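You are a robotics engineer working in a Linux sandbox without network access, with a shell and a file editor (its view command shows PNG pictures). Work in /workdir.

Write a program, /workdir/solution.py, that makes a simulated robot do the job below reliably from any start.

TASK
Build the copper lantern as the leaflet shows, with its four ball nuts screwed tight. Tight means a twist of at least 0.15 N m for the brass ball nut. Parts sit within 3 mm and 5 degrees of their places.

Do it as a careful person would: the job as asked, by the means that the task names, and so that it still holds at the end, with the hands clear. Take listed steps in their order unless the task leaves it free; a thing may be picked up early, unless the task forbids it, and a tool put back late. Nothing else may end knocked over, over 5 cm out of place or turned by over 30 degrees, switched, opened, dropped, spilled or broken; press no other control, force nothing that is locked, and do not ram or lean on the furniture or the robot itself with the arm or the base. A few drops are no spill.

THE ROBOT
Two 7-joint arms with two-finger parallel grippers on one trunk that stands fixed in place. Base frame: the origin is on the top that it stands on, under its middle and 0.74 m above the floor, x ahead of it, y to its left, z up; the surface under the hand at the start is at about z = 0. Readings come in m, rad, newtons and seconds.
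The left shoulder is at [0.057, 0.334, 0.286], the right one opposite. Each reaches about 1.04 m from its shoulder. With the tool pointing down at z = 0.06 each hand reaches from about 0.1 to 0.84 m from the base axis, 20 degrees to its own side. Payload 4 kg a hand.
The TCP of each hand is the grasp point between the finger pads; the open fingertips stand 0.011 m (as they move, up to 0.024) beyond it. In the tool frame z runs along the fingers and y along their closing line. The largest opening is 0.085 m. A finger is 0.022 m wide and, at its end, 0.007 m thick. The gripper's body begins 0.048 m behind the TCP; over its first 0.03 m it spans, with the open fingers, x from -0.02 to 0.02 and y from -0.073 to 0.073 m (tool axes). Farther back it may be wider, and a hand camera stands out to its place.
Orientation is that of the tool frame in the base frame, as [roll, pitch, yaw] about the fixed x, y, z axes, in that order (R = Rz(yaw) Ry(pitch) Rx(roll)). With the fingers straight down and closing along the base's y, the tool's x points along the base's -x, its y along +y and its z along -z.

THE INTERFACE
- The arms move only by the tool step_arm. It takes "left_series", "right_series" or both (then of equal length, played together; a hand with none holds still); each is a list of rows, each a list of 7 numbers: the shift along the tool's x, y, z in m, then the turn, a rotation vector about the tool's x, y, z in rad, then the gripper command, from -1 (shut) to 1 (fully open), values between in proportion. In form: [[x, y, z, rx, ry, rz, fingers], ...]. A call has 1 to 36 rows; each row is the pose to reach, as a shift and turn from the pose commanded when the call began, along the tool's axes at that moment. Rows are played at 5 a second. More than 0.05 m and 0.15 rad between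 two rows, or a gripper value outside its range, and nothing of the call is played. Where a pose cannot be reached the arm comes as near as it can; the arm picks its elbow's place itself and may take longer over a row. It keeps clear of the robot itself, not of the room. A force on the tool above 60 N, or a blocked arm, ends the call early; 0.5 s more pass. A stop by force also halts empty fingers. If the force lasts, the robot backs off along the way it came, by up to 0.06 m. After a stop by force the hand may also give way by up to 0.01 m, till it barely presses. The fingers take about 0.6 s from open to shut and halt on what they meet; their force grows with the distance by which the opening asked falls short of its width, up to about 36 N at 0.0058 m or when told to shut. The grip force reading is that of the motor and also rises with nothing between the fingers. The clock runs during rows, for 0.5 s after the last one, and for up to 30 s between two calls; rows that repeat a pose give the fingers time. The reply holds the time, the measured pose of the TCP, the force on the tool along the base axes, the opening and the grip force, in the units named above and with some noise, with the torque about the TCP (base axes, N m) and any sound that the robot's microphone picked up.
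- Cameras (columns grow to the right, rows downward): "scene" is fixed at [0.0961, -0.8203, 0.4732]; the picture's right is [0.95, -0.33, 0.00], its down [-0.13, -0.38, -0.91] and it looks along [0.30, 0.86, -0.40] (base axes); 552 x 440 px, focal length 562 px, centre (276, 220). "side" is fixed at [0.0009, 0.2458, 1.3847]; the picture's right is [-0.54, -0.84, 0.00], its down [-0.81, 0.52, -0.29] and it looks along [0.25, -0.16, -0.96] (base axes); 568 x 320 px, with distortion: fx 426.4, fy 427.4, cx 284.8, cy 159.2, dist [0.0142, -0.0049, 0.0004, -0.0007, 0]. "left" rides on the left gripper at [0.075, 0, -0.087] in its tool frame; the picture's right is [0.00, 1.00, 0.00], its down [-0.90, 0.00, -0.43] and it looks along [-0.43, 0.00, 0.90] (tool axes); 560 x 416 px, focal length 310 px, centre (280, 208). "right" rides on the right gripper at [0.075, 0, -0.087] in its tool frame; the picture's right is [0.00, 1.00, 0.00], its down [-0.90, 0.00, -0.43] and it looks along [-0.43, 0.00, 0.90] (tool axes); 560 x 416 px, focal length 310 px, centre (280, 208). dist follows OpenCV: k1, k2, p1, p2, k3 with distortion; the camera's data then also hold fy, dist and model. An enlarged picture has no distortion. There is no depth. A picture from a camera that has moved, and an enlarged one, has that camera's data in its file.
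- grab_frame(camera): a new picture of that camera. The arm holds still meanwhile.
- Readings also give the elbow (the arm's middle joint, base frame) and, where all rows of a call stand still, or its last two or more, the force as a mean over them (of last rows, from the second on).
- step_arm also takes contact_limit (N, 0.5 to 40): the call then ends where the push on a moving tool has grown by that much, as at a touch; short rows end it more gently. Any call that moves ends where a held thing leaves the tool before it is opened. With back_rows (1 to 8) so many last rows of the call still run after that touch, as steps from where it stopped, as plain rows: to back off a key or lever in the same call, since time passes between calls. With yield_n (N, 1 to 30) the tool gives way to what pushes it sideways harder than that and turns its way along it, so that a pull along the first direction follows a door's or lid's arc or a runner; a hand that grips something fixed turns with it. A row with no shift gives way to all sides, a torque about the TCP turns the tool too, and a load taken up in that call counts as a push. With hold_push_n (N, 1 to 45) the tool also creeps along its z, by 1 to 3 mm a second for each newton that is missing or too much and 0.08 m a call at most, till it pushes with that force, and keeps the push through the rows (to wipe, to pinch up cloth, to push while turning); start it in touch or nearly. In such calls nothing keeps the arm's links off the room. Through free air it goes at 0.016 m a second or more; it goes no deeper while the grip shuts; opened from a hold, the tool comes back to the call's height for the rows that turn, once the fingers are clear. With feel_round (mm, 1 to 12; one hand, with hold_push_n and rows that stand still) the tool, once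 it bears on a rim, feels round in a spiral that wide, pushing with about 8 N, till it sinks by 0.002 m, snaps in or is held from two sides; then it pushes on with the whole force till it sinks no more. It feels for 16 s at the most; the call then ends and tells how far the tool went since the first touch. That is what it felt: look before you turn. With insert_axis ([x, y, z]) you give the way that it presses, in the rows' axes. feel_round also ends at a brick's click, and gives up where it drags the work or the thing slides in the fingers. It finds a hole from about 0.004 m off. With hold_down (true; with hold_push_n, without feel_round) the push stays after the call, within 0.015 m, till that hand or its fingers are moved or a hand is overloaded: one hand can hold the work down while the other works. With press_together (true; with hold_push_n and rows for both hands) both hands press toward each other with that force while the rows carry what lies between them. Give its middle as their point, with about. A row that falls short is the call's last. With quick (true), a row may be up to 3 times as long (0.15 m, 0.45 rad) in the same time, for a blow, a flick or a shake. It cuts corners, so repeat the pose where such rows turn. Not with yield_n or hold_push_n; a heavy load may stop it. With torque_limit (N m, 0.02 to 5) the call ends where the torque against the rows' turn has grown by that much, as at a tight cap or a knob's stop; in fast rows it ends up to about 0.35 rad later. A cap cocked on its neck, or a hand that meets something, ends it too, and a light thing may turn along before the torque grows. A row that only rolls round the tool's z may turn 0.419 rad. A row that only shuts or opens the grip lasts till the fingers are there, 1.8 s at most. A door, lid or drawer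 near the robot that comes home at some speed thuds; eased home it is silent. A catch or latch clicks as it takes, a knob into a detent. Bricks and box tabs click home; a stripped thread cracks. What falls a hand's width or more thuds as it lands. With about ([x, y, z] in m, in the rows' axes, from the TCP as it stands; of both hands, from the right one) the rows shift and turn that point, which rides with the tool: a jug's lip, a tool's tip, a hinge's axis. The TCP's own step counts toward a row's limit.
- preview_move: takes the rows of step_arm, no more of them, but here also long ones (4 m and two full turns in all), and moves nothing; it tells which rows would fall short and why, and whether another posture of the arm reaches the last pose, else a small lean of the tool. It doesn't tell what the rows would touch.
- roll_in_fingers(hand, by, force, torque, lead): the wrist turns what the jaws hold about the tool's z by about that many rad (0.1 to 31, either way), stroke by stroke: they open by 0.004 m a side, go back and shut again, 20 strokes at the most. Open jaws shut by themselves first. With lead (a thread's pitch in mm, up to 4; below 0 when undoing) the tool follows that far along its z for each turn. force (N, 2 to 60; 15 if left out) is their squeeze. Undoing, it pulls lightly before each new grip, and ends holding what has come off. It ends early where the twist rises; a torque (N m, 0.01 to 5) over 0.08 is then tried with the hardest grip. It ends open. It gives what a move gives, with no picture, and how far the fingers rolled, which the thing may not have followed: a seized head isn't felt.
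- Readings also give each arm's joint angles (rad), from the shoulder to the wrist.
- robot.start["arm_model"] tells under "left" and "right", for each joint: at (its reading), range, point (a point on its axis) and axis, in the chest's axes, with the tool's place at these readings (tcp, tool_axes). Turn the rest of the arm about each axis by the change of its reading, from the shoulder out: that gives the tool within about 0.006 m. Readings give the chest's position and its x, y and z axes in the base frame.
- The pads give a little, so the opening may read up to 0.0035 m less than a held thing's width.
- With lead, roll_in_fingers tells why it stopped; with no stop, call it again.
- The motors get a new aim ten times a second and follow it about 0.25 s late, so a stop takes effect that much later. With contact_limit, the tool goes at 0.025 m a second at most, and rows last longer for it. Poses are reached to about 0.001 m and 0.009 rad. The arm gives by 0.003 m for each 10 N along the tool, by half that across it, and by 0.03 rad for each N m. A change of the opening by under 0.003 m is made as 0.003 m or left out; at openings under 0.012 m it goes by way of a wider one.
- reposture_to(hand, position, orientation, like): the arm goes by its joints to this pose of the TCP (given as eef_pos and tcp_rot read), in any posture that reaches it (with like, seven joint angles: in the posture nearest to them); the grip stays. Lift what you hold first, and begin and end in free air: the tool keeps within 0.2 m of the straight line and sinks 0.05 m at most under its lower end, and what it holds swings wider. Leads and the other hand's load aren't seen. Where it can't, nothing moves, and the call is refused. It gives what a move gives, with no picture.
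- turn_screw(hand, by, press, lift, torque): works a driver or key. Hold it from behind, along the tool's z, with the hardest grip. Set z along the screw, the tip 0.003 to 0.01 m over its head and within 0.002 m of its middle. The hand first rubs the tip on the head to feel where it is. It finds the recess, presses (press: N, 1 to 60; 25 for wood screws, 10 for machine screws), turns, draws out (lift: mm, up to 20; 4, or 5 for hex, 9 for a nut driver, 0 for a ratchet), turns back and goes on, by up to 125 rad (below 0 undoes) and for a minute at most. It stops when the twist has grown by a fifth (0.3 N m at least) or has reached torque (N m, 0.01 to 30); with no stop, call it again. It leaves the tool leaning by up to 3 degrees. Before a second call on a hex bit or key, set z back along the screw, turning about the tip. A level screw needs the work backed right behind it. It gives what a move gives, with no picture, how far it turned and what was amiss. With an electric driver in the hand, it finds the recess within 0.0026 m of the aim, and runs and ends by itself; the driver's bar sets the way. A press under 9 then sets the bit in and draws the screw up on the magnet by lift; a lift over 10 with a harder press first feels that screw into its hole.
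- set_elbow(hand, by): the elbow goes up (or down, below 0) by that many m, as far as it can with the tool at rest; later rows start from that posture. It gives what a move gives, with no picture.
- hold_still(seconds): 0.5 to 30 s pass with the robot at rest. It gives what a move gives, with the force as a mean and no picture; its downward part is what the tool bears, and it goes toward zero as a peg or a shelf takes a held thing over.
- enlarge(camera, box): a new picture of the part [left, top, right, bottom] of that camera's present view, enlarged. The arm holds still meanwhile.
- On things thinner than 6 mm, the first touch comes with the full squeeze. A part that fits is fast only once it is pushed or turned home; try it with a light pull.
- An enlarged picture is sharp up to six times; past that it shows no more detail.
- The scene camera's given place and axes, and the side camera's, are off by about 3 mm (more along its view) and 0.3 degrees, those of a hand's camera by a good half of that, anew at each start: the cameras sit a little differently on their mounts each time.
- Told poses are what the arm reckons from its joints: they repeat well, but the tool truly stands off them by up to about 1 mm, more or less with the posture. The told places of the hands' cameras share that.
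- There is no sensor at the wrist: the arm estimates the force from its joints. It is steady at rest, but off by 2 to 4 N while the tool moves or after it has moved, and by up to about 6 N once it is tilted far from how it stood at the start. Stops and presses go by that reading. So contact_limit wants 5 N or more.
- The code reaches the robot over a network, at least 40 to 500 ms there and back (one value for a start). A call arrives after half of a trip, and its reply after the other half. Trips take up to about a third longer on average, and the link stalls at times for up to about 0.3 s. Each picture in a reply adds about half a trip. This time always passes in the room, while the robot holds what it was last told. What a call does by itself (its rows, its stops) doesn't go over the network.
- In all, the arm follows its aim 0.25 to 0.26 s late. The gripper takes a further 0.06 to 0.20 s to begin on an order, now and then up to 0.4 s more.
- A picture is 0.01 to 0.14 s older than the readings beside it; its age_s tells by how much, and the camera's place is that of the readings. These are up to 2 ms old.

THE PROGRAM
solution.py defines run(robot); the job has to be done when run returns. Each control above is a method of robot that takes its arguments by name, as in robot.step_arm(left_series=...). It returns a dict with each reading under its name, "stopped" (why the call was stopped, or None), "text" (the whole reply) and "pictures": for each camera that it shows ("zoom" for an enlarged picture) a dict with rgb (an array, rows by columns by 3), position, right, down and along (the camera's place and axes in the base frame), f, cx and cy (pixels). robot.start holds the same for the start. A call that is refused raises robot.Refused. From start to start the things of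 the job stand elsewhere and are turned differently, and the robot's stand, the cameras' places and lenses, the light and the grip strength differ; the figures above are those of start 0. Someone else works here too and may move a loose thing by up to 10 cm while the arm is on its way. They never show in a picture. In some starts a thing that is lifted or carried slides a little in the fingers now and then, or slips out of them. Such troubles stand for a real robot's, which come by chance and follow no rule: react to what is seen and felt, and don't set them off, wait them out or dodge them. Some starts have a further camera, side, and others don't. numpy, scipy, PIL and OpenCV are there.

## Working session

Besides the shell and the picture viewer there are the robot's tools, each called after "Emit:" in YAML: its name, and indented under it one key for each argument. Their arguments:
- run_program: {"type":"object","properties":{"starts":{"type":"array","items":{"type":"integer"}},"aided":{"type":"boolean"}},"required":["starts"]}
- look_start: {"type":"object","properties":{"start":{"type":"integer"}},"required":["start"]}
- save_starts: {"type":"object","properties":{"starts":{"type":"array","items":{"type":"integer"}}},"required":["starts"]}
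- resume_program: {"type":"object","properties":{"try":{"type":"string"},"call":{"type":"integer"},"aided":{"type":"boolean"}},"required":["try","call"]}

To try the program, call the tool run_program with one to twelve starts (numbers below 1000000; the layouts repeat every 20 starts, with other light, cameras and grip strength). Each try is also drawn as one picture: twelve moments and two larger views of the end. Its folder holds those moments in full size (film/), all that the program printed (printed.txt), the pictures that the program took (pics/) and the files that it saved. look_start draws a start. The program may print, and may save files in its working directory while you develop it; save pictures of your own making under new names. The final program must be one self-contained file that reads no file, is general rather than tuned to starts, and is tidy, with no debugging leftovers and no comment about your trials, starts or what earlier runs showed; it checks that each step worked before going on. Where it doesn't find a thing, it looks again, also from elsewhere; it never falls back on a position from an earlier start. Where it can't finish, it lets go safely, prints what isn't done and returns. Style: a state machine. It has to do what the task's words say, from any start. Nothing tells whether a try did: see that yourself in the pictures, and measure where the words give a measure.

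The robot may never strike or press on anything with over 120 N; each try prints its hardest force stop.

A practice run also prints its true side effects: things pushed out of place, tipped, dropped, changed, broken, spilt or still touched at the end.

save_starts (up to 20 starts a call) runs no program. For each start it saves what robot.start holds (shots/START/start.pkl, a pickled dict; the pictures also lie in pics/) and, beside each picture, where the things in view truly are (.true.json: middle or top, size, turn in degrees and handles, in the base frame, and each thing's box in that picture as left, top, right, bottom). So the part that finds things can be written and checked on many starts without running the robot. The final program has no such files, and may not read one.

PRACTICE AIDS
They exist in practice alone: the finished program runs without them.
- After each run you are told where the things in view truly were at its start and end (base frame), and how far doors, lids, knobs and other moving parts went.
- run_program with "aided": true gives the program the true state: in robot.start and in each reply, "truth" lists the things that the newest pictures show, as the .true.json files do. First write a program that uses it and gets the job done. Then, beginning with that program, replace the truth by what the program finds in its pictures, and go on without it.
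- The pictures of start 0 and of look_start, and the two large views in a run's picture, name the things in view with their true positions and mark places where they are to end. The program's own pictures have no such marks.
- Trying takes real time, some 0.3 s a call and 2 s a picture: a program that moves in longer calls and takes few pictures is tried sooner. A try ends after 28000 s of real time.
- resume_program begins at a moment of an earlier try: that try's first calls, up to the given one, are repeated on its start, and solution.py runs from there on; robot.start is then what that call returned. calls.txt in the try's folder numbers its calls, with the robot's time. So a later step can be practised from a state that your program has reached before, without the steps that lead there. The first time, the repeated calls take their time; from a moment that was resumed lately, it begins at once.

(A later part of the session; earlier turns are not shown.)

Emit:
run_program:
  starts: [164,165,166,167,168,169,170,171,172,173,174,175]

```text
start 164: the program ran to its end; ended at 1736 s after 482 calls; force stops 0; side effects: none; picture: runs/032_start164/film.png
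truly, at the start (base frame, m): lantern base middle [0.345, 0.063, 0.073], turned -95.0 degrees; copper candle holder middle [0.142, -0.056, 0.018], turned -83.0 degrees; white tea light middle [0.473, 0.078, 0.01], turned -158.0 degrees; copper post middle [0.312, 0.397, 0.06], turned -100.0 degrees; amber pane middle [0.379, -0.082, 0.061], turned 0.0 degrees; copper post middle [0.303, 0.345, 0.06], turned -100.0 degrees; amber pane middle [0.379, -0.13, 0.061], turned 0.0 degrees; copper post middle [0.294, 0.294, 0.06], turned -100.0 degrees; amber pane middle [0.379, -0.178, 0.061], turned 0.0 degrees; copper post middle [0.285, 0.243, 0.06], turned -100.0 degrees; amber pane middle [0.379, -0.226, 0.061], turned 0.0 degrees; walnut top frame middle [0.459, 0.243, 0.017], turned -104.0 degrees; copper pyramid roof middle [0.437, -0.352, 0.037], turned -4.0 degrees; brass ball nut middle [0.195, 0.085, 0.012], turned -13.0 degrees; brass ball nut middle [0.436, 0.379, 0.012], turned -58.0 degrees; brass ball nut middle [0.248, -0.113, 0.012], turned 167.0 degrees
truly, at the end (base frame, m): lantern base middle [0.345, 0.064, 0.073], turned -95.0 degrees; copper candle holder middle [0.345, 0.063, 0.038], turned -89.0 degrees; white tea light middle [0.345, 0.064, 0.057], turned -163.0 degrees; copper post middle [0.299, 0.12, 0.076], turned -95.0 degrees; amber pane middle [0.397, 0.059, 0.069], turned 85.0 degrees; copper post middle [0.392, 0.008, 0.076], turned -95.0 degrees; amber pane middle [0.293, 0.068, 0.069], turned 85.0 degrees; copper post middle [0.401, 0.111, 0.076], turned -104.0 degrees; amber pane middle [0.34, 0.012, 0.069], turned -5.0 degrees; copper post middle [0.289, 0.016, 0.076], turned -96.0 degrees; amber pane middle [0.349, 0.115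, 0.069], turned -5.0 degrees; walnut top frame middle [0.346, 0.063, 0.131], turned -95.0 degrees; copper pyramid roof middle [0.346, 0.064, 0.165], turned -5.0 degrees; brass ball nut middle [0.298, 0.12, 0.148], turned -49.0 degrees; brass ball nut middle [0.402, 0.111, 0.148], turned -122.0 degrees; brass ball nut middle [0.289, 0.017, 0.148], turned 134.0 degrees
LIFT: the post has slid by 26 mm
The lantern is built.

start 165: the program ran to its end; ended at 1722 s after 455 calls; force stops 0; side effects: none; picture: runs/032_start165/film.png
truly, at the start (base frame, m): lantern base middle [0.201, -0.075, 0.073], turned -107.0 degrees; copper candle holder middle [0.369, -0.08, 0.018], turned 73.0 degrees; white tea light middle [0.505, -0.457, 0.01], turned -78.0 degrees; copper post middle [0.367, 0.253, 0.06], turned -102.0 degrees; amber pane middle [0.35, -0.22, 0.061], turned -5.0 degrees; copper post middle [0.357, 0.202, 0.06], turned -102.0 degrees; amber pane middle [0.346, -0.268, 0.061], turned -5.0 degrees; copper post middle [0.346, 0.152, 0.06], turned -102.0 degrees; amber pane middle [0.342, -0.315, 0.061], turned -5.0 degrees; copper post middle [0.335, 0.101, 0.06], turned -102.0 degrees; amber pane middle [0.337, -0.363, 0.061], turned -5.0 degrees; walnut top frame middle [0.483, 0.12, 0.017], turned -92.0 degrees; copper pyramid roof middle [0.481, -0.247, 0.037], turned 170.0 degrees; brass ball nut middle [0.126, 0.192, 0.012], turned 50.0 degrees; brass ball nut middle [0.46, -0.069, 0.012], turned -117.0 degrees; brass ball nut middle [0.522, -0.014, 0.012], turned -84.0 degrees
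truly, at the end (base frame, m): lantern base middle [0.2, -0.076, 0.073], turned -107.0 degrees; copper candle holder middle [0.201, -0.076, 0.038], turned 71.0 degrees; white tea light middle [0.201, -0.075, 0.057], turned -81.0 degrees; copper post middle [0.235, -0.14, 0.076], turned -107.0 degrees; amber pane middle [0.216, -0.026, 0.069], turned -17.0 degrees; copper post middle [0.166, -0.01, 0.076], turned -107.0 degrees; amber pane middle [0.185, -0.125, 0.069], turned -17.0 degrees; copper post middle [0.136, -0.11, 0.076], turned -107.0 degrees; amber pane middle [0.151, -0.06, 0.069], turned 73.0 degrees; copper post middle [0.265, -0.04, 0.076], turned -107.0 degrees; amber pane middle [0.25, -0.091, 0.069], turned 73.0 degrees; walnut top frame middle [0.201, -0.075, 0.131], turned -107.0 degrees; copper pyramid roof middle [0.201, -0.075, 0.165], turned 163.0 degrees; brass ball nut middle [0.135, -0.11, 0.148], turned 31.0 degrees; brass ball nut middle [0.166, -0.011, 0.148], turned -148.0 degrees; brass ball nut middle [0.235, -0.141, 0.148], turned 104.0 degrees
The lantern is built.

start 166: the program ran to its end; ended at 1739 s after 457 calls; force stops 0; side effects: none; picture: runs/032_start166/film.png
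truly, at the start (base frame, m): lantern base middle [0.28, -0.084, 0.073], turned -89.0 degrees; copper candle holder middle [0.154, -0.244, 0.018], turned -122.0 degrees; white tea light middle [0.294, -0.529, 0.01], turned -88.0 degrees; copper post middle [0.21, 0.208, 0.06], turned -83.0 degrees; amber pane middle [0.289, -0.208, 0.061], turned 1.0 degrees; copper post middle [0.216, 0.156, 0.06], turned -83.0 degrees; amber pane middle [0.29, -0.256, 0.061], turned 1.0 degrees; copper post middle [0.223, 0.105, 0.06], turned -83.0 degrees; amber pane middle [0.29, -0.304, 0.061], turned 1.0 degrees; copper post middle [0.229, 0.053, 0.06], turned -83.0 degrees; amber pane middle [0.291, -0.351, 0.061], turned 1.0 degrees; walnut top frame middle [0.402, 0.127, 0.017], turned -92.0 degrees; copper pyramid roof middle [0.43, -0.208, 0.037], turned -116.0 degrees; brass ball nut middle [0.422, -0.055, 0.012], turned 145.0 degrees; brass ball nut middle [0.288, 0.276, 0.012], turned -98.0 degrees; brass ball nut middle [0.124, -0.125, 0.012], turned 114.0 degrees
truly, at the end (base frame, m): lantern base middle [0.28, -0.084, 0.073], turned -89.0 degrees; copper candle holder middle [0.28, -0.085, 0.038], turned -150.0 degrees; copper post middle [0.333, -0.134, 0.076], turned -88.0 degrees; amber pane middle [0.281, -0.136, 0.069], turned 2.0 degrees; copper post middle [0.331, -0.03, 0.076], turned -88.0 degrees; amber pane middle [0.279, -0.033, 0.069], turned 2.0 degrees; copper post middle [0.227, -0.034, 0.076], turned -88.0 degrees; amber pane middle [0.332, -0.083, 0.069], turned -89.0 degrees; copper post middle [0.229, -0.137, 0.076], turned -87.0 degrees; amber pane middle [0.228, -0.086, 0.069], turned 91.0 degrees; walnut top frame middle [0.28,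 -0.084, 0.131], turned -89.0 degrees; copper pyramid roof middle [0.28, -0.084, 0.165], turned -88.0 degrees; brass ball nut middle [0.33, -0.031, 0.148], turned 116.0 degrees; brass ball nut middle [0.226, -0.034, 0.148], turned -103.0 degrees; brass ball nut middle [0.229, -0.138, 0.148], turned 84.0 degrees; brass ball nut middle [0.333, -0.135, 0.148], turned 157.0 degrees
The lantern is built.

start 167: the program ran to its end; ended at 1865 s after 542 calls; force stops 0; side effects: none; picture: runs/032_start167/film.png
truly, at the start (base frame, m): lantern base middle [0.234, 0.025, 0.073], turned 153.0 degrees; copper candle holder middle [0.456, -0.021, 0.018], turned -113.0 degrees; white tea light middle [0.218, -0.126, 0.01], turned -138.0 degrees; copper post middle [0.316, 0.316, 0.06], turned -93.0 degrees; amber pane middle [0.351, -0.129, 0.061], turned -11.0 degrees; copper post middle [0.313, 0.264, 0.06], turned -93.0 degrees; amber pane middle [0.342, -0.176, 0.061], turned -11.0 degrees; copper post middle [0.31, 0.212, 0.06], turned -93.0 degrees; amber pane middle [0.333, -0.223, 0.061], turned -11.0 degrees; copper post middle [0.307, 0.16, 0.06], turned -93.0 degrees; amber pane middle [0.324, -0.27, 0.061], turned -11.0 degrees; walnut top frame middle [0.435, 0.178, 0.017], turned -79.0 degrees; copper pyramid roof middle [0.525, -0.342, 0.037], turned 64.0 degrees; brass ball nut middle [0.427, 0.304, 0.012], turned -79.0 degrees; brass ball nut middle [0.076, 0.069, 0.012], turned -118.0 degrees; brass ball nut middle [0.241, 0.169, 0.022], turned 63.0 degrees
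truly, at the end (base frame, m): lantern base middle [0.236, 0.026, 0.073], turned 152.0 degrees; copper candle holder middle [0.236, 0.026, 0.038], turned -110.0 degrees; white tea light middle [0.236, 0.026, 0.057], turned -135.0 degrees; copper post middle [0.257, -0.043, 0.076], turned -88.0 degrees; amber pane middle [0.211, -0.019, 0.069], turned -28.0 degrees; copper post middle [0.215, 0.097, 0.076], turned -88.0 degrees; amber pane middle [0.26, 0.072, 0.069], turned -28.0 degrees; copper post middle [0.306, 0.048, 0.076], turned -88.0 degrees; amber pane middle [0.19, 0.051, 0.069], turned 62.0 degrees; copper post middle [0.165, 0.005, 0.076], turned -88.0 degrees; amber pane middle [0.282, 0.002, 0.069], turned 62.0 degrees; walnut top frame middle [0.236, 0.026, 0.131], turned -118.0 degrees; copper pyramid roof middle [0.236, 0.026, 0.165], turned 62.0 degrees; brass ball nut middle [0.214, 0.097, 0.148], turned -168.0 degrees; brass ball nut middle [0.258, -0.044, 0.148], turned -159.0 degrees; brass ball nut middle [0.166, 0.005, 0.148], turned 4.0 degrees
GRASP: the ball nut is not where it was
The lantern is built.

start 168: the program ran to its end; ended at 1901 s after 541 calls; force stops 0; side effects: none; picture: runs/032_start168/film.png
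truly, at the start (base frame, m): lantern base middle [0.3, -0.071, 0.073], turned -68.0 degrees; copper candle holder middle [0.47, -0.137, 0.018], turned 72.0 degrees; white tea light middle [0.359, -0.462, 0.01], turned 170.0 degrees; copper post middle [0.291, 0.304, 0.06], turned -88.0 degrees; amber pane middle [0.329, -0.222, 0.061], turned 2.0 degrees; copper post middle [0.293, 0.252, 0.06], turned -88.0 degrees; amber pane middle [0.331, -0.269, 0.061], turned 2.0 degrees; copper post middle [0.294, 0.2, 0.06], turned -88.0 degrees; amber pane middle [0.333, -0.317, 0.061], turned 2.0 degrees; copper post middle [0.296, 0.148, 0.06], turned -88.0 degrees; amber pane middle [0.335, -0.365, 0.061], turned 2.0 degrees; walnut top frame middle [0.471, 0.215, 0.017], turned -73.0 degrees; copper pyramid roof middle [0.492, -0.298, 0.037], turned 119.0 degrees; brass ball nut middle [0.257, 0.372, 0.012], turned -160.0 degrees; brass ball nut middle [0.291, 0.076, 0.012], turned 155.0 degrees; brass ball nut middle [0.223, 0.267, 0.022], turned 62.0 degrees
truly, at the end (base frame, m): lantern base middle [0.3, -0.072, 0.073], turned -68.0 degrees; copper candle holder middle [0.301, -0.072, 0.038], turned 79.0 degrees; white tea light middle [0.301, -0.072, 0.057], turned 175.0 degrees; copper post middle [0.367, -0.102, 0.076], turned -83.0 degrees; amber pane middle [0.349, -0.053, 0.069], turned -69.0 degrees; copper post middle [0.233, -0.043, 0.076], turned -83.0 degrees; amber pane middle [0.252, -0.091, 0.069], turned -68.0 degrees; copper post middle [0.329, -0.005, 0.076], turned -83.0 degrees; amber pane middle [0.319, -0.121, 0.069], turned 22.0 degrees; copper post middle [0.271, -0.14, 0.076], turned -85.0 degrees; amber pane middle [0.281, -0.024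, 0.069], turned 22.0 degrees; walnut top frame middle [0.3, -0.073, 0.131], turned -69.0 degrees; copper pyramid roof middle [0.3, -0.072, 0.165], turned 112.0 degrees; brass ball nut middle [0.233, -0.043, 0.148], turned -127.0 degrees; brass ball nut middle [0.368, -0.102, 0.148], turned 84.0 degrees; brass ball nut middle [0.33, -0.005, 0.148], turned 39.0 degrees
INSERT: the pane stopped 5 mm too high
LIFT: right arm: stopped in row 9 (right hand): the held thing left the tool; the commanded pose is now the measured one
The lantern is built.

start 169: the program ran to its end; ended at 1638 s after 466 calls; force stops 0; side effects: none; picture: runs/032_start169/film.png
truly, at the start (base frame, m): lantern base middle [0.354, -0.042, 0.073], turned -89.0 degrees; copper candle holder middle [0.497, 0.015, 0.018], turned 28.0 degrees; white tea light middle [0.473, -0.329, 0.01], turned -145.0 degrees; copper post middle [0.352, 0.273, 0.06], turned -90.0 degrees; amber pane middle [0.339, -0.173, 0.061], turned 9.0 degrees; copper post middle [0.352, 0.221, 0.06], turned -90.0 degrees; amber pane middle [0.347, -0.22, 0.061], turned 9.0 degrees; copper post middle [0.352, 0.169, 0.06], turned -90.0 degrees; amber pane middle [0.354, -0.267, 0.061], turned 9.0 degrees; copper post middle [0.352, 0.117, 0.06], turned -90.0 degrees; amber pane middle [0.362, -0.314, 0.061], turned 9.0 degrees; walnut top frame middle [0.468, 0.193, 0.017], turned -84.0 degrees; copper pyramid roof middle [0.567, -0.344, 0.037], turned -111.0 degrees; brass ball nut middle [0.21, 0.079, 0.012], turned 65.0 degrees; brass ball nut middle [0.106, 0.172, 0.012], turned 20.0 degrees; brass ball nut middle [0.211, -0.026, 0.012], turned 30.0 degrees
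truly, at the end (base frame, m): lantern base middle [0.355, -0.042, 0.073], turned -89.0 degrees; copper candle holder middle [0.355, -0.042, 0.038], turned 14.0 degrees; white tea light middle [0.354, -0.042, 0.057], turned -144.0 degrees; copper post middle [0.406, 0.011, 0.076], turned -89.0 degrees; amber pane middle [0.354, 0.01, 0.069], turned 1.0 degrees; copper post middle [0.302, 0.01, 0.076], turned -89.0 degrees; amber pane middle [0.407, -0.041, 0.069], turned 91.0 degrees; copper post middle [0.407, -0.092, 0.076], turned -90.0 degrees; amber pane middle [0.303, -0.043, 0.069], turned 91.0 degrees; copper post middle [0.304, -0.094, 0.076], turned -88.0 degrees; amber pane middle [0.355, -0.093, 0.069], turned 1.0 degrees; walnut top frame middle [0.354, -0.042, 0.131], turned 1.0 degrees; copper pyramid roof middle [0.354, -0.041, 0.165], turned -89.0 degrees; brass ball nut middle [0.407, -0.093, 0.148], turned 30.0 degrees; brass ball nut middle [0.406, 0.011, 0.148], turned -9.0 degrees; brass ball nut middle [0.302, 0.01, 0.148], turned 75.0 degrees
The lantern is built.

start 170: the program ran to its end; ended at 1705 s after 487 calls; force stops 0; side effects: none; picture: runs/032_start170/film.png
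truly, at the start (base frame, m): lantern base middle [0.275, -0.012, 0.073], turned 167.0 degrees; copper candle holder middle [0.511, -0.265, 0.018], turned 1.0 degrees; white tea light middle [0.405, -0.107, 0.01], turned -109.0 degrees; copper post middle [0.307, 0.27, 0.06], turned -91.0 degrees; amber pane middle [0.194, -0.179, 0.061], turned 29.0 degrees; copper post middle [0.306, 0.218, 0.06], turned -91.0 degrees; amber pane middle [0.218, -0.22, 0.061], turned 29.0 degrees; copper post middle [0.306, 0.166, 0.06], turned -91.0 degrees; amber pane middle [0.241, -0.262, 0.061], turned 29.0 degrees; copper post middle [0.305, 0.114, 0.06], turned -91.0 degrees; amber pane middle [0.265, -0.304, 0.061], turned 29.0 degrees; walnut top frame middle [0.421, 0.225, 0.017], turned -87.0 degrees; copper pyramid roof middle [0.43, 0.009, 0.037], turned -150.0 degrees; brass ball nut middle [0.397, 0.347, 0.012], turned -91.0 degrees; brass ball nut middle [0.087, 0.227, 0.012], turned 56.0 degrees; brass ball nut middle [0.116, 0.146, 0.012], turned -62.0 degrees
truly, at the end (base frame, m): lantern base middle [0.275, -0.011, 0.073], turned 167.0 degrees; copper candle holder middle [0.275, -0.011, 0.038], turned 2.0 degrees; white tea light middle [0.275, -0.012, 0.057], turned -107.0 degrees; copper post middle [0.314, -0.073, 0.076], turned -88.0 degrees; amber pane middle [0.263, -0.062, 0.069], turned -13.0 degrees; copper post middle [0.236, 0.051, 0.076], turned -88.0 degrees; amber pane middle [0.287, 0.039, 0.069], turned -13.0 degrees; copper post middle [0.337, 0.028, 0.076], turned -88.0 degrees; amber pane middle [0.326, -0.023, 0.069], turned 77.0 degrees; copper post middle [0.213, -0.049, 0.076], turned -89.0 degrees; amber pane middle [0.224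, 0.0, 0.069], turned 77.0 degrees; walnut top frame middle [0.275, -0.011, 0.131], turned -103.0 degrees; copper pyramid roof middle [0.275, -0.011, 0.165], turned 166.0 degrees; brass ball nut middle [0.236, 0.051, 0.148], turned -177.0 degrees; brass ball nut middle [0.338, 0.027, 0.148], turned 72.0 degrees; brass ball nut middle [0.213, -0.05, 0.148], turned -93.0 degrees
The lantern is built.

start 171: the program ran to its end; ended at 1687 s after 488 calls; force stops 0; side effects: none; picture: runs/032_start171/film.png
truly, at the start (base frame, m): lantern base middle [0.197, 0.046, 0.073], turned 128.0 degrees; copper candle holder middle [0.274, -0.139, 0.018], turned -112.0 degrees; white tea light middle [0.318, -0.247, 0.01], turned 103.0 degrees; copper post middle [0.351, 0.398, 0.06], turned -94.0 degrees; amber pane middle [0.469, -0.01, 0.061], turned -3.0 degrees; copper post middle [0.347, 0.346, 0.06], turned -94.0 degrees; amber pane middle [0.467, -0.058, 0.061], turned -3.0 degrees; copper post middle [0.343, 0.294, 0.06], turned -94.0 degrees; amber pane middle [0.464, -0.106, 0.061], turned -3.0 degrees; copper post middle [0.339, 0.242, 0.06], turned -94.0 degrees; amber pane middle [0.462, -0.153, 0.061], turned -3.0 degrees; walnut top frame middle [0.471, 0.267, 0.017], turned -93.0 degrees; copper pyramid roof middle [0.448, -0.347, 0.037], turned -102.0 degrees; brass ball nut middle [0.589, 0.338, 0.012], turned 17.0 degrees; brass ball nut middle [0.19, 0.461, 0.012], turned -153.0 degrees; brass ball nut middle [0.38, 0.125, 0.012], turned -5.0 degrees
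truly, at the end (base frame, m): lantern base middle [0.198, 0.047, 0.073], turned 128.0 degrees; copper candle holder middle [0.197, 0.046, 0.038], turned -120.0 degrees; white tea light middle [0.197, 0.047, 0.057], turned 96.0 degrees; copper post middle [0.188, -0.026, 0.076], turned -97.0 degrees; amber pane middle [0.166, 0.088, 0.069], turned 37.0 degrees; copper post middle [0.125, 0.057, 0.076], turned -112.0 degrees; amber pane middle [0.229, 0.006, 0.069], turned 37.0 degrees; copper post middle [0.27, 0.037, 0.076], turned -98.0 degrees; amber pane middle [0.156, 0.015, 0.069], turned -53.0 degrees; copper post middle [0.207, 0.12, 0.076], turned -97.0 degrees; amber pane middle [0.239, 0.079, 0.069], turned -53.0 degrees; walnut top frame middle [0.198, 0.047, 0.131], turned -53.0 degrees; copper pyramid roof middle [0.198, 0.047, 0.165], turned -142.0 degrees; brass ball nut middle [0.27, 0.037, 0.148], turned -138.0 degrees; brass ball nut middle [0.207, 0.119, 0.148], turned 93.0 degrees; brass ball nut middle [0.188, -0.026, 0.148], turned -27.0 degrees
The lantern is built.

start 172: the program ran to its end; ended at 1670 s after 488 calls; force stops 0; side effects: none; picture: runs/032_start172/film.png
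truly, at the start (base frame, m): lantern base middle [0.382, -0.125, 0.073], turned -39.0 degrees; copper candle holder middle [0.276, -0.534, 0.018], turned -95.0 degrees; white tea light middle [0.154, -0.225, 0.01], turned 69.0 degrees; copper post middle [0.352, 0.173, 0.06], turned -90.0 degrees; amber pane middle [0.333, -0.272, 0.061], turned 4.0 degrees; copper post middle [0.352, 0.121, 0.06], turned -90.0 degrees; amber pane middle [0.336, -0.319, 0.061], turned 4.0 degrees; copper post middle [0.352, 0.069, 0.06], turned -90.0 degrees; amber pane middle [0.339, -0.367, 0.061], turned 4.0 degrees; copper post middle [0.352, 0.017, 0.06], turned -90.0 degrees; amber pane middle [0.342, -0.415, 0.061], turned 4.0 degrees; walnut top frame middle [0.469, 0.062, 0.017], turned -82.0 degrees; copper pyramid roof middle [0.482, -0.336, 0.037], turned -82.0 degrees; brass ball nut middle [0.19, 0.066, 0.012], turned -121.0 degrees; brass ball nut middle [0.232, -0.227, 0.012], turned 158.0 degrees; brass ball nut middle [0.172, -0.125, 0.012], turned 150.0 degrees
truly, at the end (base frame, m): lantern base middle [0.382, -0.125, 0.073], turned -40.0 degrees; copper candle holder middle [0.382, -0.125, 0.038], turned -91.0 degrees; white tea light middle [0.382, -0.124, 0.057], turned 74.0 degrees; copper post middle [0.308, -0.13, 0.076], turned -85.0 degrees; amber pane middle [0.415, -0.085, 0.069], turned -41.0 degrees; copper post middle [0.388, -0.197, 0.076], turned -85.0 degrees; amber pane middle [0.349, -0.164, 0.069], turned -40.0 degrees; copper post middle [0.455, -0.118, 0.076], turned -85.0 degrees; amber pane middle [0.342, -0.091, 0.069], turned 50.0 degrees; copper post middle [0.376, -0.052, 0.076], turned -85.0 degrees; amber pane middle [0.421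, -0.158, 0.069], turned 50.0 degrees; walnut top frame middle [0.381, -0.124, 0.131], turned -40.0 degrees; copper pyramid roof middle [0.381, -0.124, 0.165], turned -40.0 degrees; brass ball nut middle [0.388, -0.198, 0.148], turned -147.0 degrees; brass ball nut middle [0.376, -0.051, 0.148], turned 150.0 degrees; brass ball nut middle [0.455, -0.119, 0.148], turned 50.0 degrees
GRASP: the ball nut is not where it was
The lantern is built.

start 173: the program ran to its end; ended at 1951 s after 584 calls; force stops 0; side effects: none; picture: runs/032_start173/film.png
truly, at the start (base frame, m): lantern base middle [0.354, 0.053, 0.073], turned -178.0 degrees; copper candle holder middle [0.124, -0.182, 0.018], turned 101.0 degrees; white tea light middle [0.294, -0.391, 0.01], turned 128.0 degrees; copper post middle [0.305, 0.326, 0.06], turned -93.0 degrees; amber pane middle [0.383, -0.09, 0.061], turned -21.0 degrees; copper post middle [0.302, 0.274, 0.06], turned -93.0 degrees; amber pane middle [0.366, -0.135, 0.061], turned -21.0 degrees; copper post middle [0.299, 0.222, 0.06], turned -93.0 degrees; amber pane middle [0.349, -0.18, 0.061], turned -21.0 degrees; copper post middle [0.296, 0.17, 0.06], turned -93.0 degrees; amber pane middle [0.332, -0.225, 0.061], turned -21.0 degrees; walnut top frame middle [0.447, 0.214, 0.017], turned -88.0 degrees; copper pyramid roof middle [0.559, -0.322, 0.037], turned 29.0 degrees; brass ball nut middle [0.426, 0.42, 0.012], turned -138.0 degrees; brass ball nut middle [0.122, 0.266, 0.012], turned 129.0 degrees; brass ball nut middle [0.089, -0.043, 0.012], turned -70.0 degrees
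truly, at the end (base frame, m): lantern base middle [0.354, 0.053, 0.073], turned -178.0 degrees; copper candle holder middle [0.354, 0.053, 0.038], turned 104.0 degrees; white tea light middle [0.354, 0.053, 0.057], turned 136.0 degrees; copper post middle [0.408, 0.003, 0.076], turned -88.0 degrees; amber pane middle [0.302, 0.051, 0.069], turned -88.0 degrees; copper post middle [0.301, 0.103, 0.076], turned -87.0 degrees; amber pane middle [0.406, 0.055, 0.069], turned -88.0 degrees; copper post middle [0.305, -0.001, 0.076], turned -87.0 degrees; amber pane middle [0.352, 0.105, 0.069], turned 2.0 degrees; copper post middle [0.404, 0.107, 0.076], turned -88.0 degrees; amber pane middle [0.355, 0.001, 0.069], turned 2.0 degrees; walnut top frame middle [0.355, 0.053, 0.131], turned -88.0 degrees; copper pyramid roof middle [0.355, 0.053, 0.165], turned 2.0 degrees; brass ball nut middle [0.408, 0.003, 0.148], turned 150.0 degrees; brass ball nut middle [0.304, 0.0, 0.148], turned -144.0 degrees; brass ball nut middle [0.404, 0.107, 0.148], turned 93.0 degrees
GRASP: the tea light is not where it was
LIFT: right arm: stopped in row 7 (right hand): the held thing left the tool; the commanded pose is now the measured one
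The lantern is built.

start 174: the program ran to its end; ended at 1731 s after 475 calls; force stops 0; side effects: none; picture: runs/032_start174/film.png
truly, at the start (base frame, m): lantern base middle [0.195, -0.168, 0.073], turned -78.0 degrees; copper candle holder middle [0.014, -0.209, 0.018], turned -90.0 degrees; white tea light middle [0.099, -0.456, 0.01], turned 131.0 degrees; copper post middle [0.256, 0.167, 0.06], turned -93.0 degrees; amber pane middle [0.232, -0.296, 0.061], turned 2.0 degrees; copper post middle [0.253, 0.115, 0.06], turned -93.0 degrees; amber pane middle [0.233, -0.344, 0.061], turned 2.0 degrees; copper post middle [0.251, 0.064, 0.06], turned -93.0 degrees; amber pane middle [0.235, -0.392, 0.061], turned 2.0 degrees; copper post middle [0.248, 0.012, 0.06], turned -93.0 degrees; amber pane middle [0.237, -0.44, 0.061], turned 2.0 degrees; walnut top frame middle [0.363, 0.055, 0.017], turned -91.0 degrees; copper pyramid roof middle [0.351, -0.252, 0.037], turned 176.0 degrees; brass ball nut middle [0.123, 0.16, 0.012], turned 22.0 degrees; brass ball nut middle [0.353, -0.103, 0.012], turned -168.0 degrees; brass ball nut middle [0.203, 0.019, 0.022], turned 35.0 degrees
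truly, at the end (base frame, m): lantern base middle [0.195, -0.169, 0.073], turned -78.0 degrees; copper candle holder middle [0.195, -0.169, 0.038], turned -122.0 degrees; copper post middle [0.257, -0.208, 0.076], turned -92.0 degrees; amber pane middle [0.205, -0.22, 0.069], turned 13.0 degrees; copper post middle [0.133, -0.129, 0.076], turned -93.0 degrees; amber pane middle [0.144, -0.18, 0.069], turned 102.0 degrees; copper post middle [0.155, -0.23, 0.076], turned -62.0 degrees; amber pane middle [0.245, -0.158, 0.069], turned 103.0 degrees; copper post middle [0.234, -0.107, 0.076], turned -92.0 degrees; amber pane middle [0.183, -0.118, 0.069], turned 12.0 degrees; walnut top frame middle [0.195, -0.169, 0.131], turned -77.0 degrees; copper pyramid roof middle [0.195, -0.169, 0.165], turned -167.0 degrees; brass ball nut middle [0.257, -0.208, 0.148], turned -9.0 degrees; brass ball nut middle [0.133, -0.129, 0.148], turned 158.0 degrees; brass ball nut middle [0.155, -0.231, 0.148], turned 1.0 degrees; brass ball nut middle [0.234, -0.107, 0.148], turned -25.0 degrees
The lantern is built.

start 175: the program ran to its end; ended at 1632 s after 459 calls; force stops 0; side effects: none; picture: runs/032_start175/film.png
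truly, at the start (base frame, m): lantern base middle [0.244, -0.079, 0.073], turned -87.0 degrees; copper candle holder middle [0.504, -0.256, 0.018], turned 54.0 degrees; white tea light middle [0.593, -0.331, 0.01], turned 161.0 degrees; copper post middle [0.352, 0.273, 0.06], turned -90.0 degrees; amber pane middle [0.296, -0.242, 0.061], turned 11.0 degrees; copper post middle [0.352, 0.221, 0.06], turned -90.0 degrees; amber pane middle [0.305, -0.289, 0.061], turned 11.0 degrees; copper post middle [0.352, 0.169, 0.06], turned -90.0 degrees; amber pane middle [0.314, -0.336, 0.061], turned 11.0 degrees; copper post middle [0.352, 0.117, 0.06], turned -90.0 degrees; amber pane middle [0.323, -0.383, 0.061], turned 11.0 degrees; walnut top frame middle [0.494, 0.138, 0.017], turned -96.0 degrees; copper pyramid roof middle [0.492, -0.14, 0.037], turned 171.0 degrees; brass ball nut middle [0.13, 0.105, 0.012], turned -70.0 degrees; brass ball nut middle [0.186, 0.26, 0.012], turned -40.0 degrees; brass ball nut middle [0.417, 0.299, 0.012], turned 45.0 degrees
truly, at the end (base frame, m): lantern base middle [0.243, -0.079, 0.073], turned -87.0 degrees; copper candle holder middle [0.243, -0.08, 0.038], turned 57.0 degrees; copper post middle [0.193, -0.134, 0.076], turned -87.0 degrees; amber pane middle [0.241, -0.028, 0.069], turned 3.0 degrees; copper post middle [0.298, -0.129, 0.076], turned -87.0 degrees; amber pane middle [0.192, -0.082, 0.069], turned 92.0 degrees; copper post middle [0.189, -0.029, 0.076], turned -87.0 degrees; amber pane middle [0.295, -0.077, 0.069], turned 92.0 degrees; copper post middle [0.292, -0.025, 0.076], turned -87.0 degrees; amber pane middle [0.245, -0.131, 0.069], turned 3.0 degrees; walnut top frame middle [0.243,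 -0.079, 0.131], turned -87.0 degrees; copper pyramid roof middle [0.244, -0.079, 0.165], turned -177.0 degrees; brass ball nut middle [0.194, -0.134, 0.148], turned -98.0 degrees; brass ball nut middle [0.189, -0.03, 0.148], turned -65.0 degrees; brass ball nut middle [0.293, -0.025, 0.148], turned -11.0 degrees; brass ball nut middle [0.298, -0.129, 0.148], turned -2.0 degrees
INSERT: the pane stopped 13 mm too high
The lantern is built.
```

```bash
cd /workdir; cmp solution.py w/final_v2.py && echo same; cat w/ends.py; python3 w/ends.py 032; ls runs/032_start168 runs/032_start168/film | head -30; head -5 runs/032_start168/calls.txt | cut -c1-300; grep -c roll runs/032_start*/calls.txt; grep roll runs/032_start168/calls.txt | cut -c1-300
```

```text
same
import sys,glob
from PIL import Image, ImageDraw
runs=sorted(glob.glob(f'runs/{sys.argv[1]}_start*'))
for name,off in (('a',1),('b',2)):
    W,H=420,312
    im=Image.new('RGB',(W*4,H*3))
    for k,r in enumerate(runs):
        p=sorted(glob.glob(r+'/pics/*zoom*.png'))[-off]
        t=Image.open(p).convert('RGB').resize((W,H),Image.LANCZOS)
        ImageDraw.Draw(t).text((4,4),r.split('_')[-1],fill=(255,255,0))
        im.paste(t,(k%4*W,k//4*H))
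    im.save(f'w/{name}.png')
runs/032_start168:
calls.txt
film
film.png
pics
printed.txt
solution.py

runs/032_start168/film:
00_0s.png
01_57s.png
02_91s.png
03_171s.png
04_248s.png
05_405s.png
06_561s.png
07_816s.png
08_1011s.png
09_1265s.png
10_1544s.png
11_1901s.png
1 3.0 s step_arm
2 5.6 s step_arm
3 8.4 s reposture_to
4 10.2 s hold_still
5 13.1 s reposture_to
runs/032_start164/calls.txt:12
runs/032_start165/calls.txt:12
runs/032_start166/calls.txt:12
runs/032_start167/calls.txt:12
runs/032_start168/calls.txt:12
runs/032_start169/calls.txt:12
runs/032_start170/calls.txt:12
runs/032_start171/calls.txt:12
runs/032_start172/calls.txt:12
runs/032_start173/calls.txt:12
runs/032_start174/calls.txt:13
runs/032_start175/calls.txt:12
395 950.6 s roll_in_fingers
396 1010.9 s roll_in_fingers
397 1064.4 s roll_in_fingers
427 1192.8 s roll_in_fingers
428 1264.5 s roll_in_fingers
429 1313.4 s roll_in_fingers
454 1428.7 s roll_in_fingers
455 1488.9 s roll_in_fingers
456 1544.2 s roll_in_fingers
507 1720.3 s roll_in_fingers
508 1792.1 s roll_in_fingers
509 1832.3 s roll_in_fingers
```

View /workdir/w/b.png

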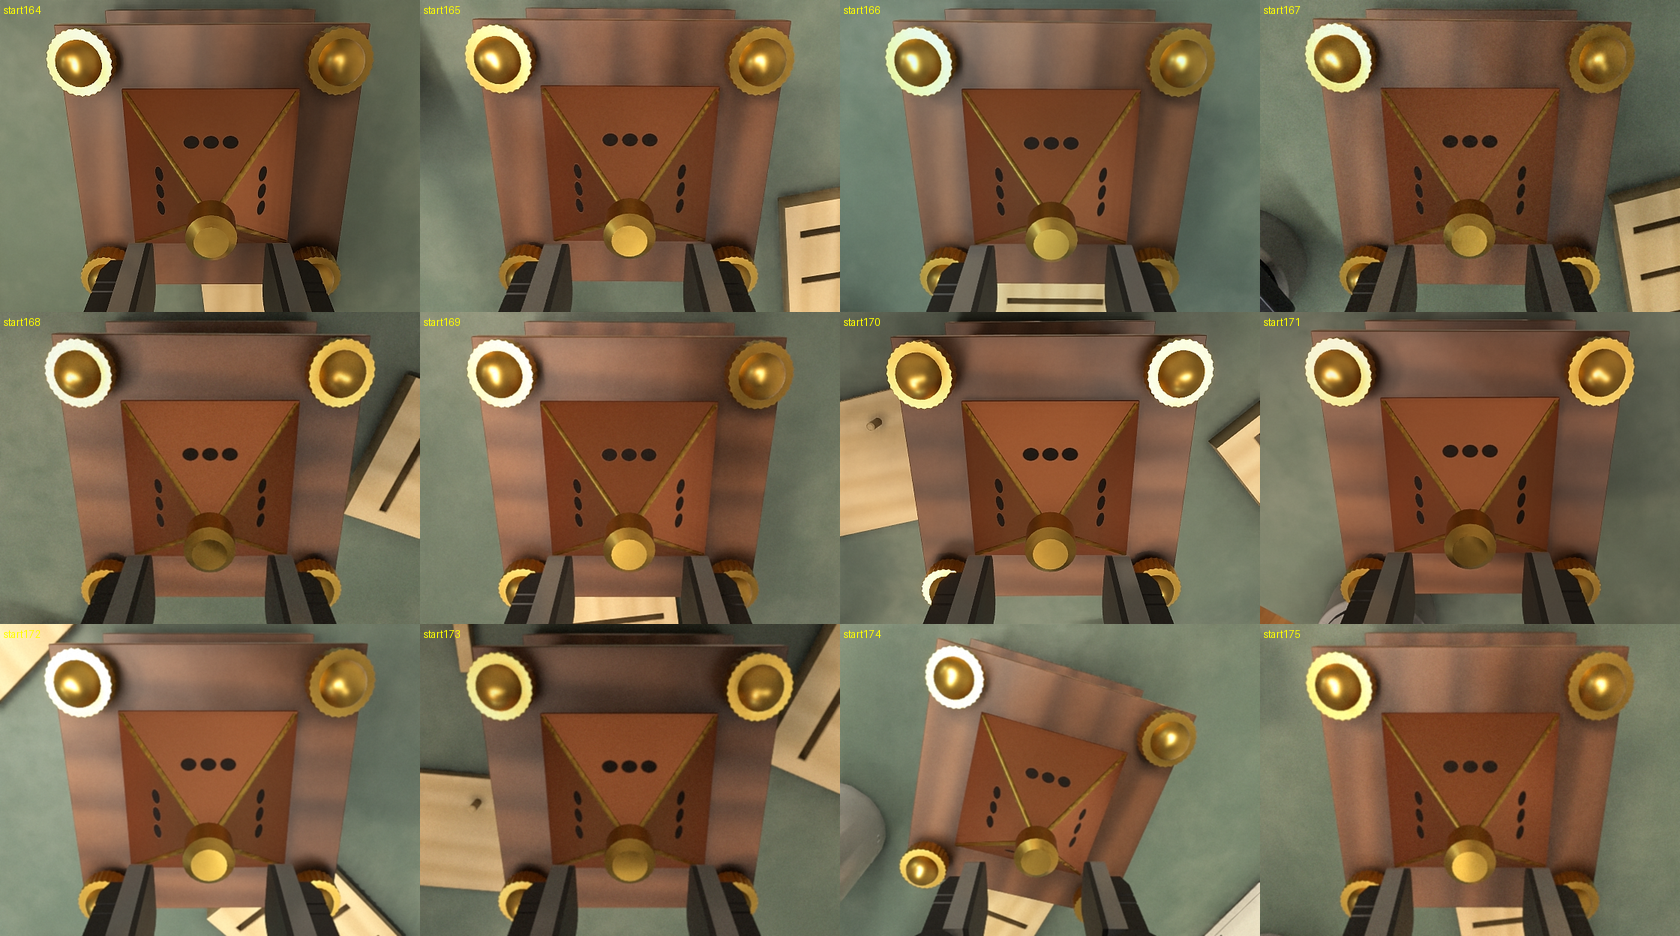

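```bash
cd /workdir && cmp solution.py w/final_v2.py && echo same && ls runs | grep '^032' && for s in 168 173; do echo == $s; cat runs/032_start$s/printed.txt | head -40; done; ls runs/032_start166; ls runs/032_start166/pics | wc -l; ls runs/032_start166/film
```

```text
same
032_start164
032_start165
032_start166
032_start167
032_start168
032_start169
032_start170
032_start171
032_start172
032_start173
032_start174
032_start175
== 168
INSERT: the pane stopped 5 mm too high
LIFT: right arm: stopped in row 9 (right hand): the held thing left the tool; the commanded pose is now the measured one
The lantern is built.
== 173
GRASP: the tea light is not where it was
LIFT: right arm: stopped in row 7 (right hand): the held thing left the tool; the commanded pose is now the measured one
The lantern is built.
calls.txt
film
film.png
pics
printed.txt
solution.py
318
00_0s.png
01_48s.png
02_89s.png
03_147s.png
04_220s.png
05_321s.png
06_397s.png
07_566s.png
08_831s.png
09_1141s.png
10_1425s.png
11_1739s.png
```

```bash
cd /workdir && for s in 168 173; do echo == $s; grep -n -i -E 'thud|left the|leaves|slip|sound' runs/032_start$s/calls.txt | head -20; head -5 runs/032_start$s/calls.txt | cut -c1-250; wc -l runs/032_start$s/calls.txt; done
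```

```text
== 168
1 3.0 s step_arm
2 5.6 s step_arm
3 8.4 s reposture_to
4 10.2 s hold_still
5 13.1 s reposture_to
541 runs/032_start168/calls.txt
== 173
1 2.6 s step_arm
2 5.1 s step_arm
3 9.8 s reposture_to
4 11.3 s hold_still
5 14.1 s reposture_to
584 runs/032_start173/calls.txt
```

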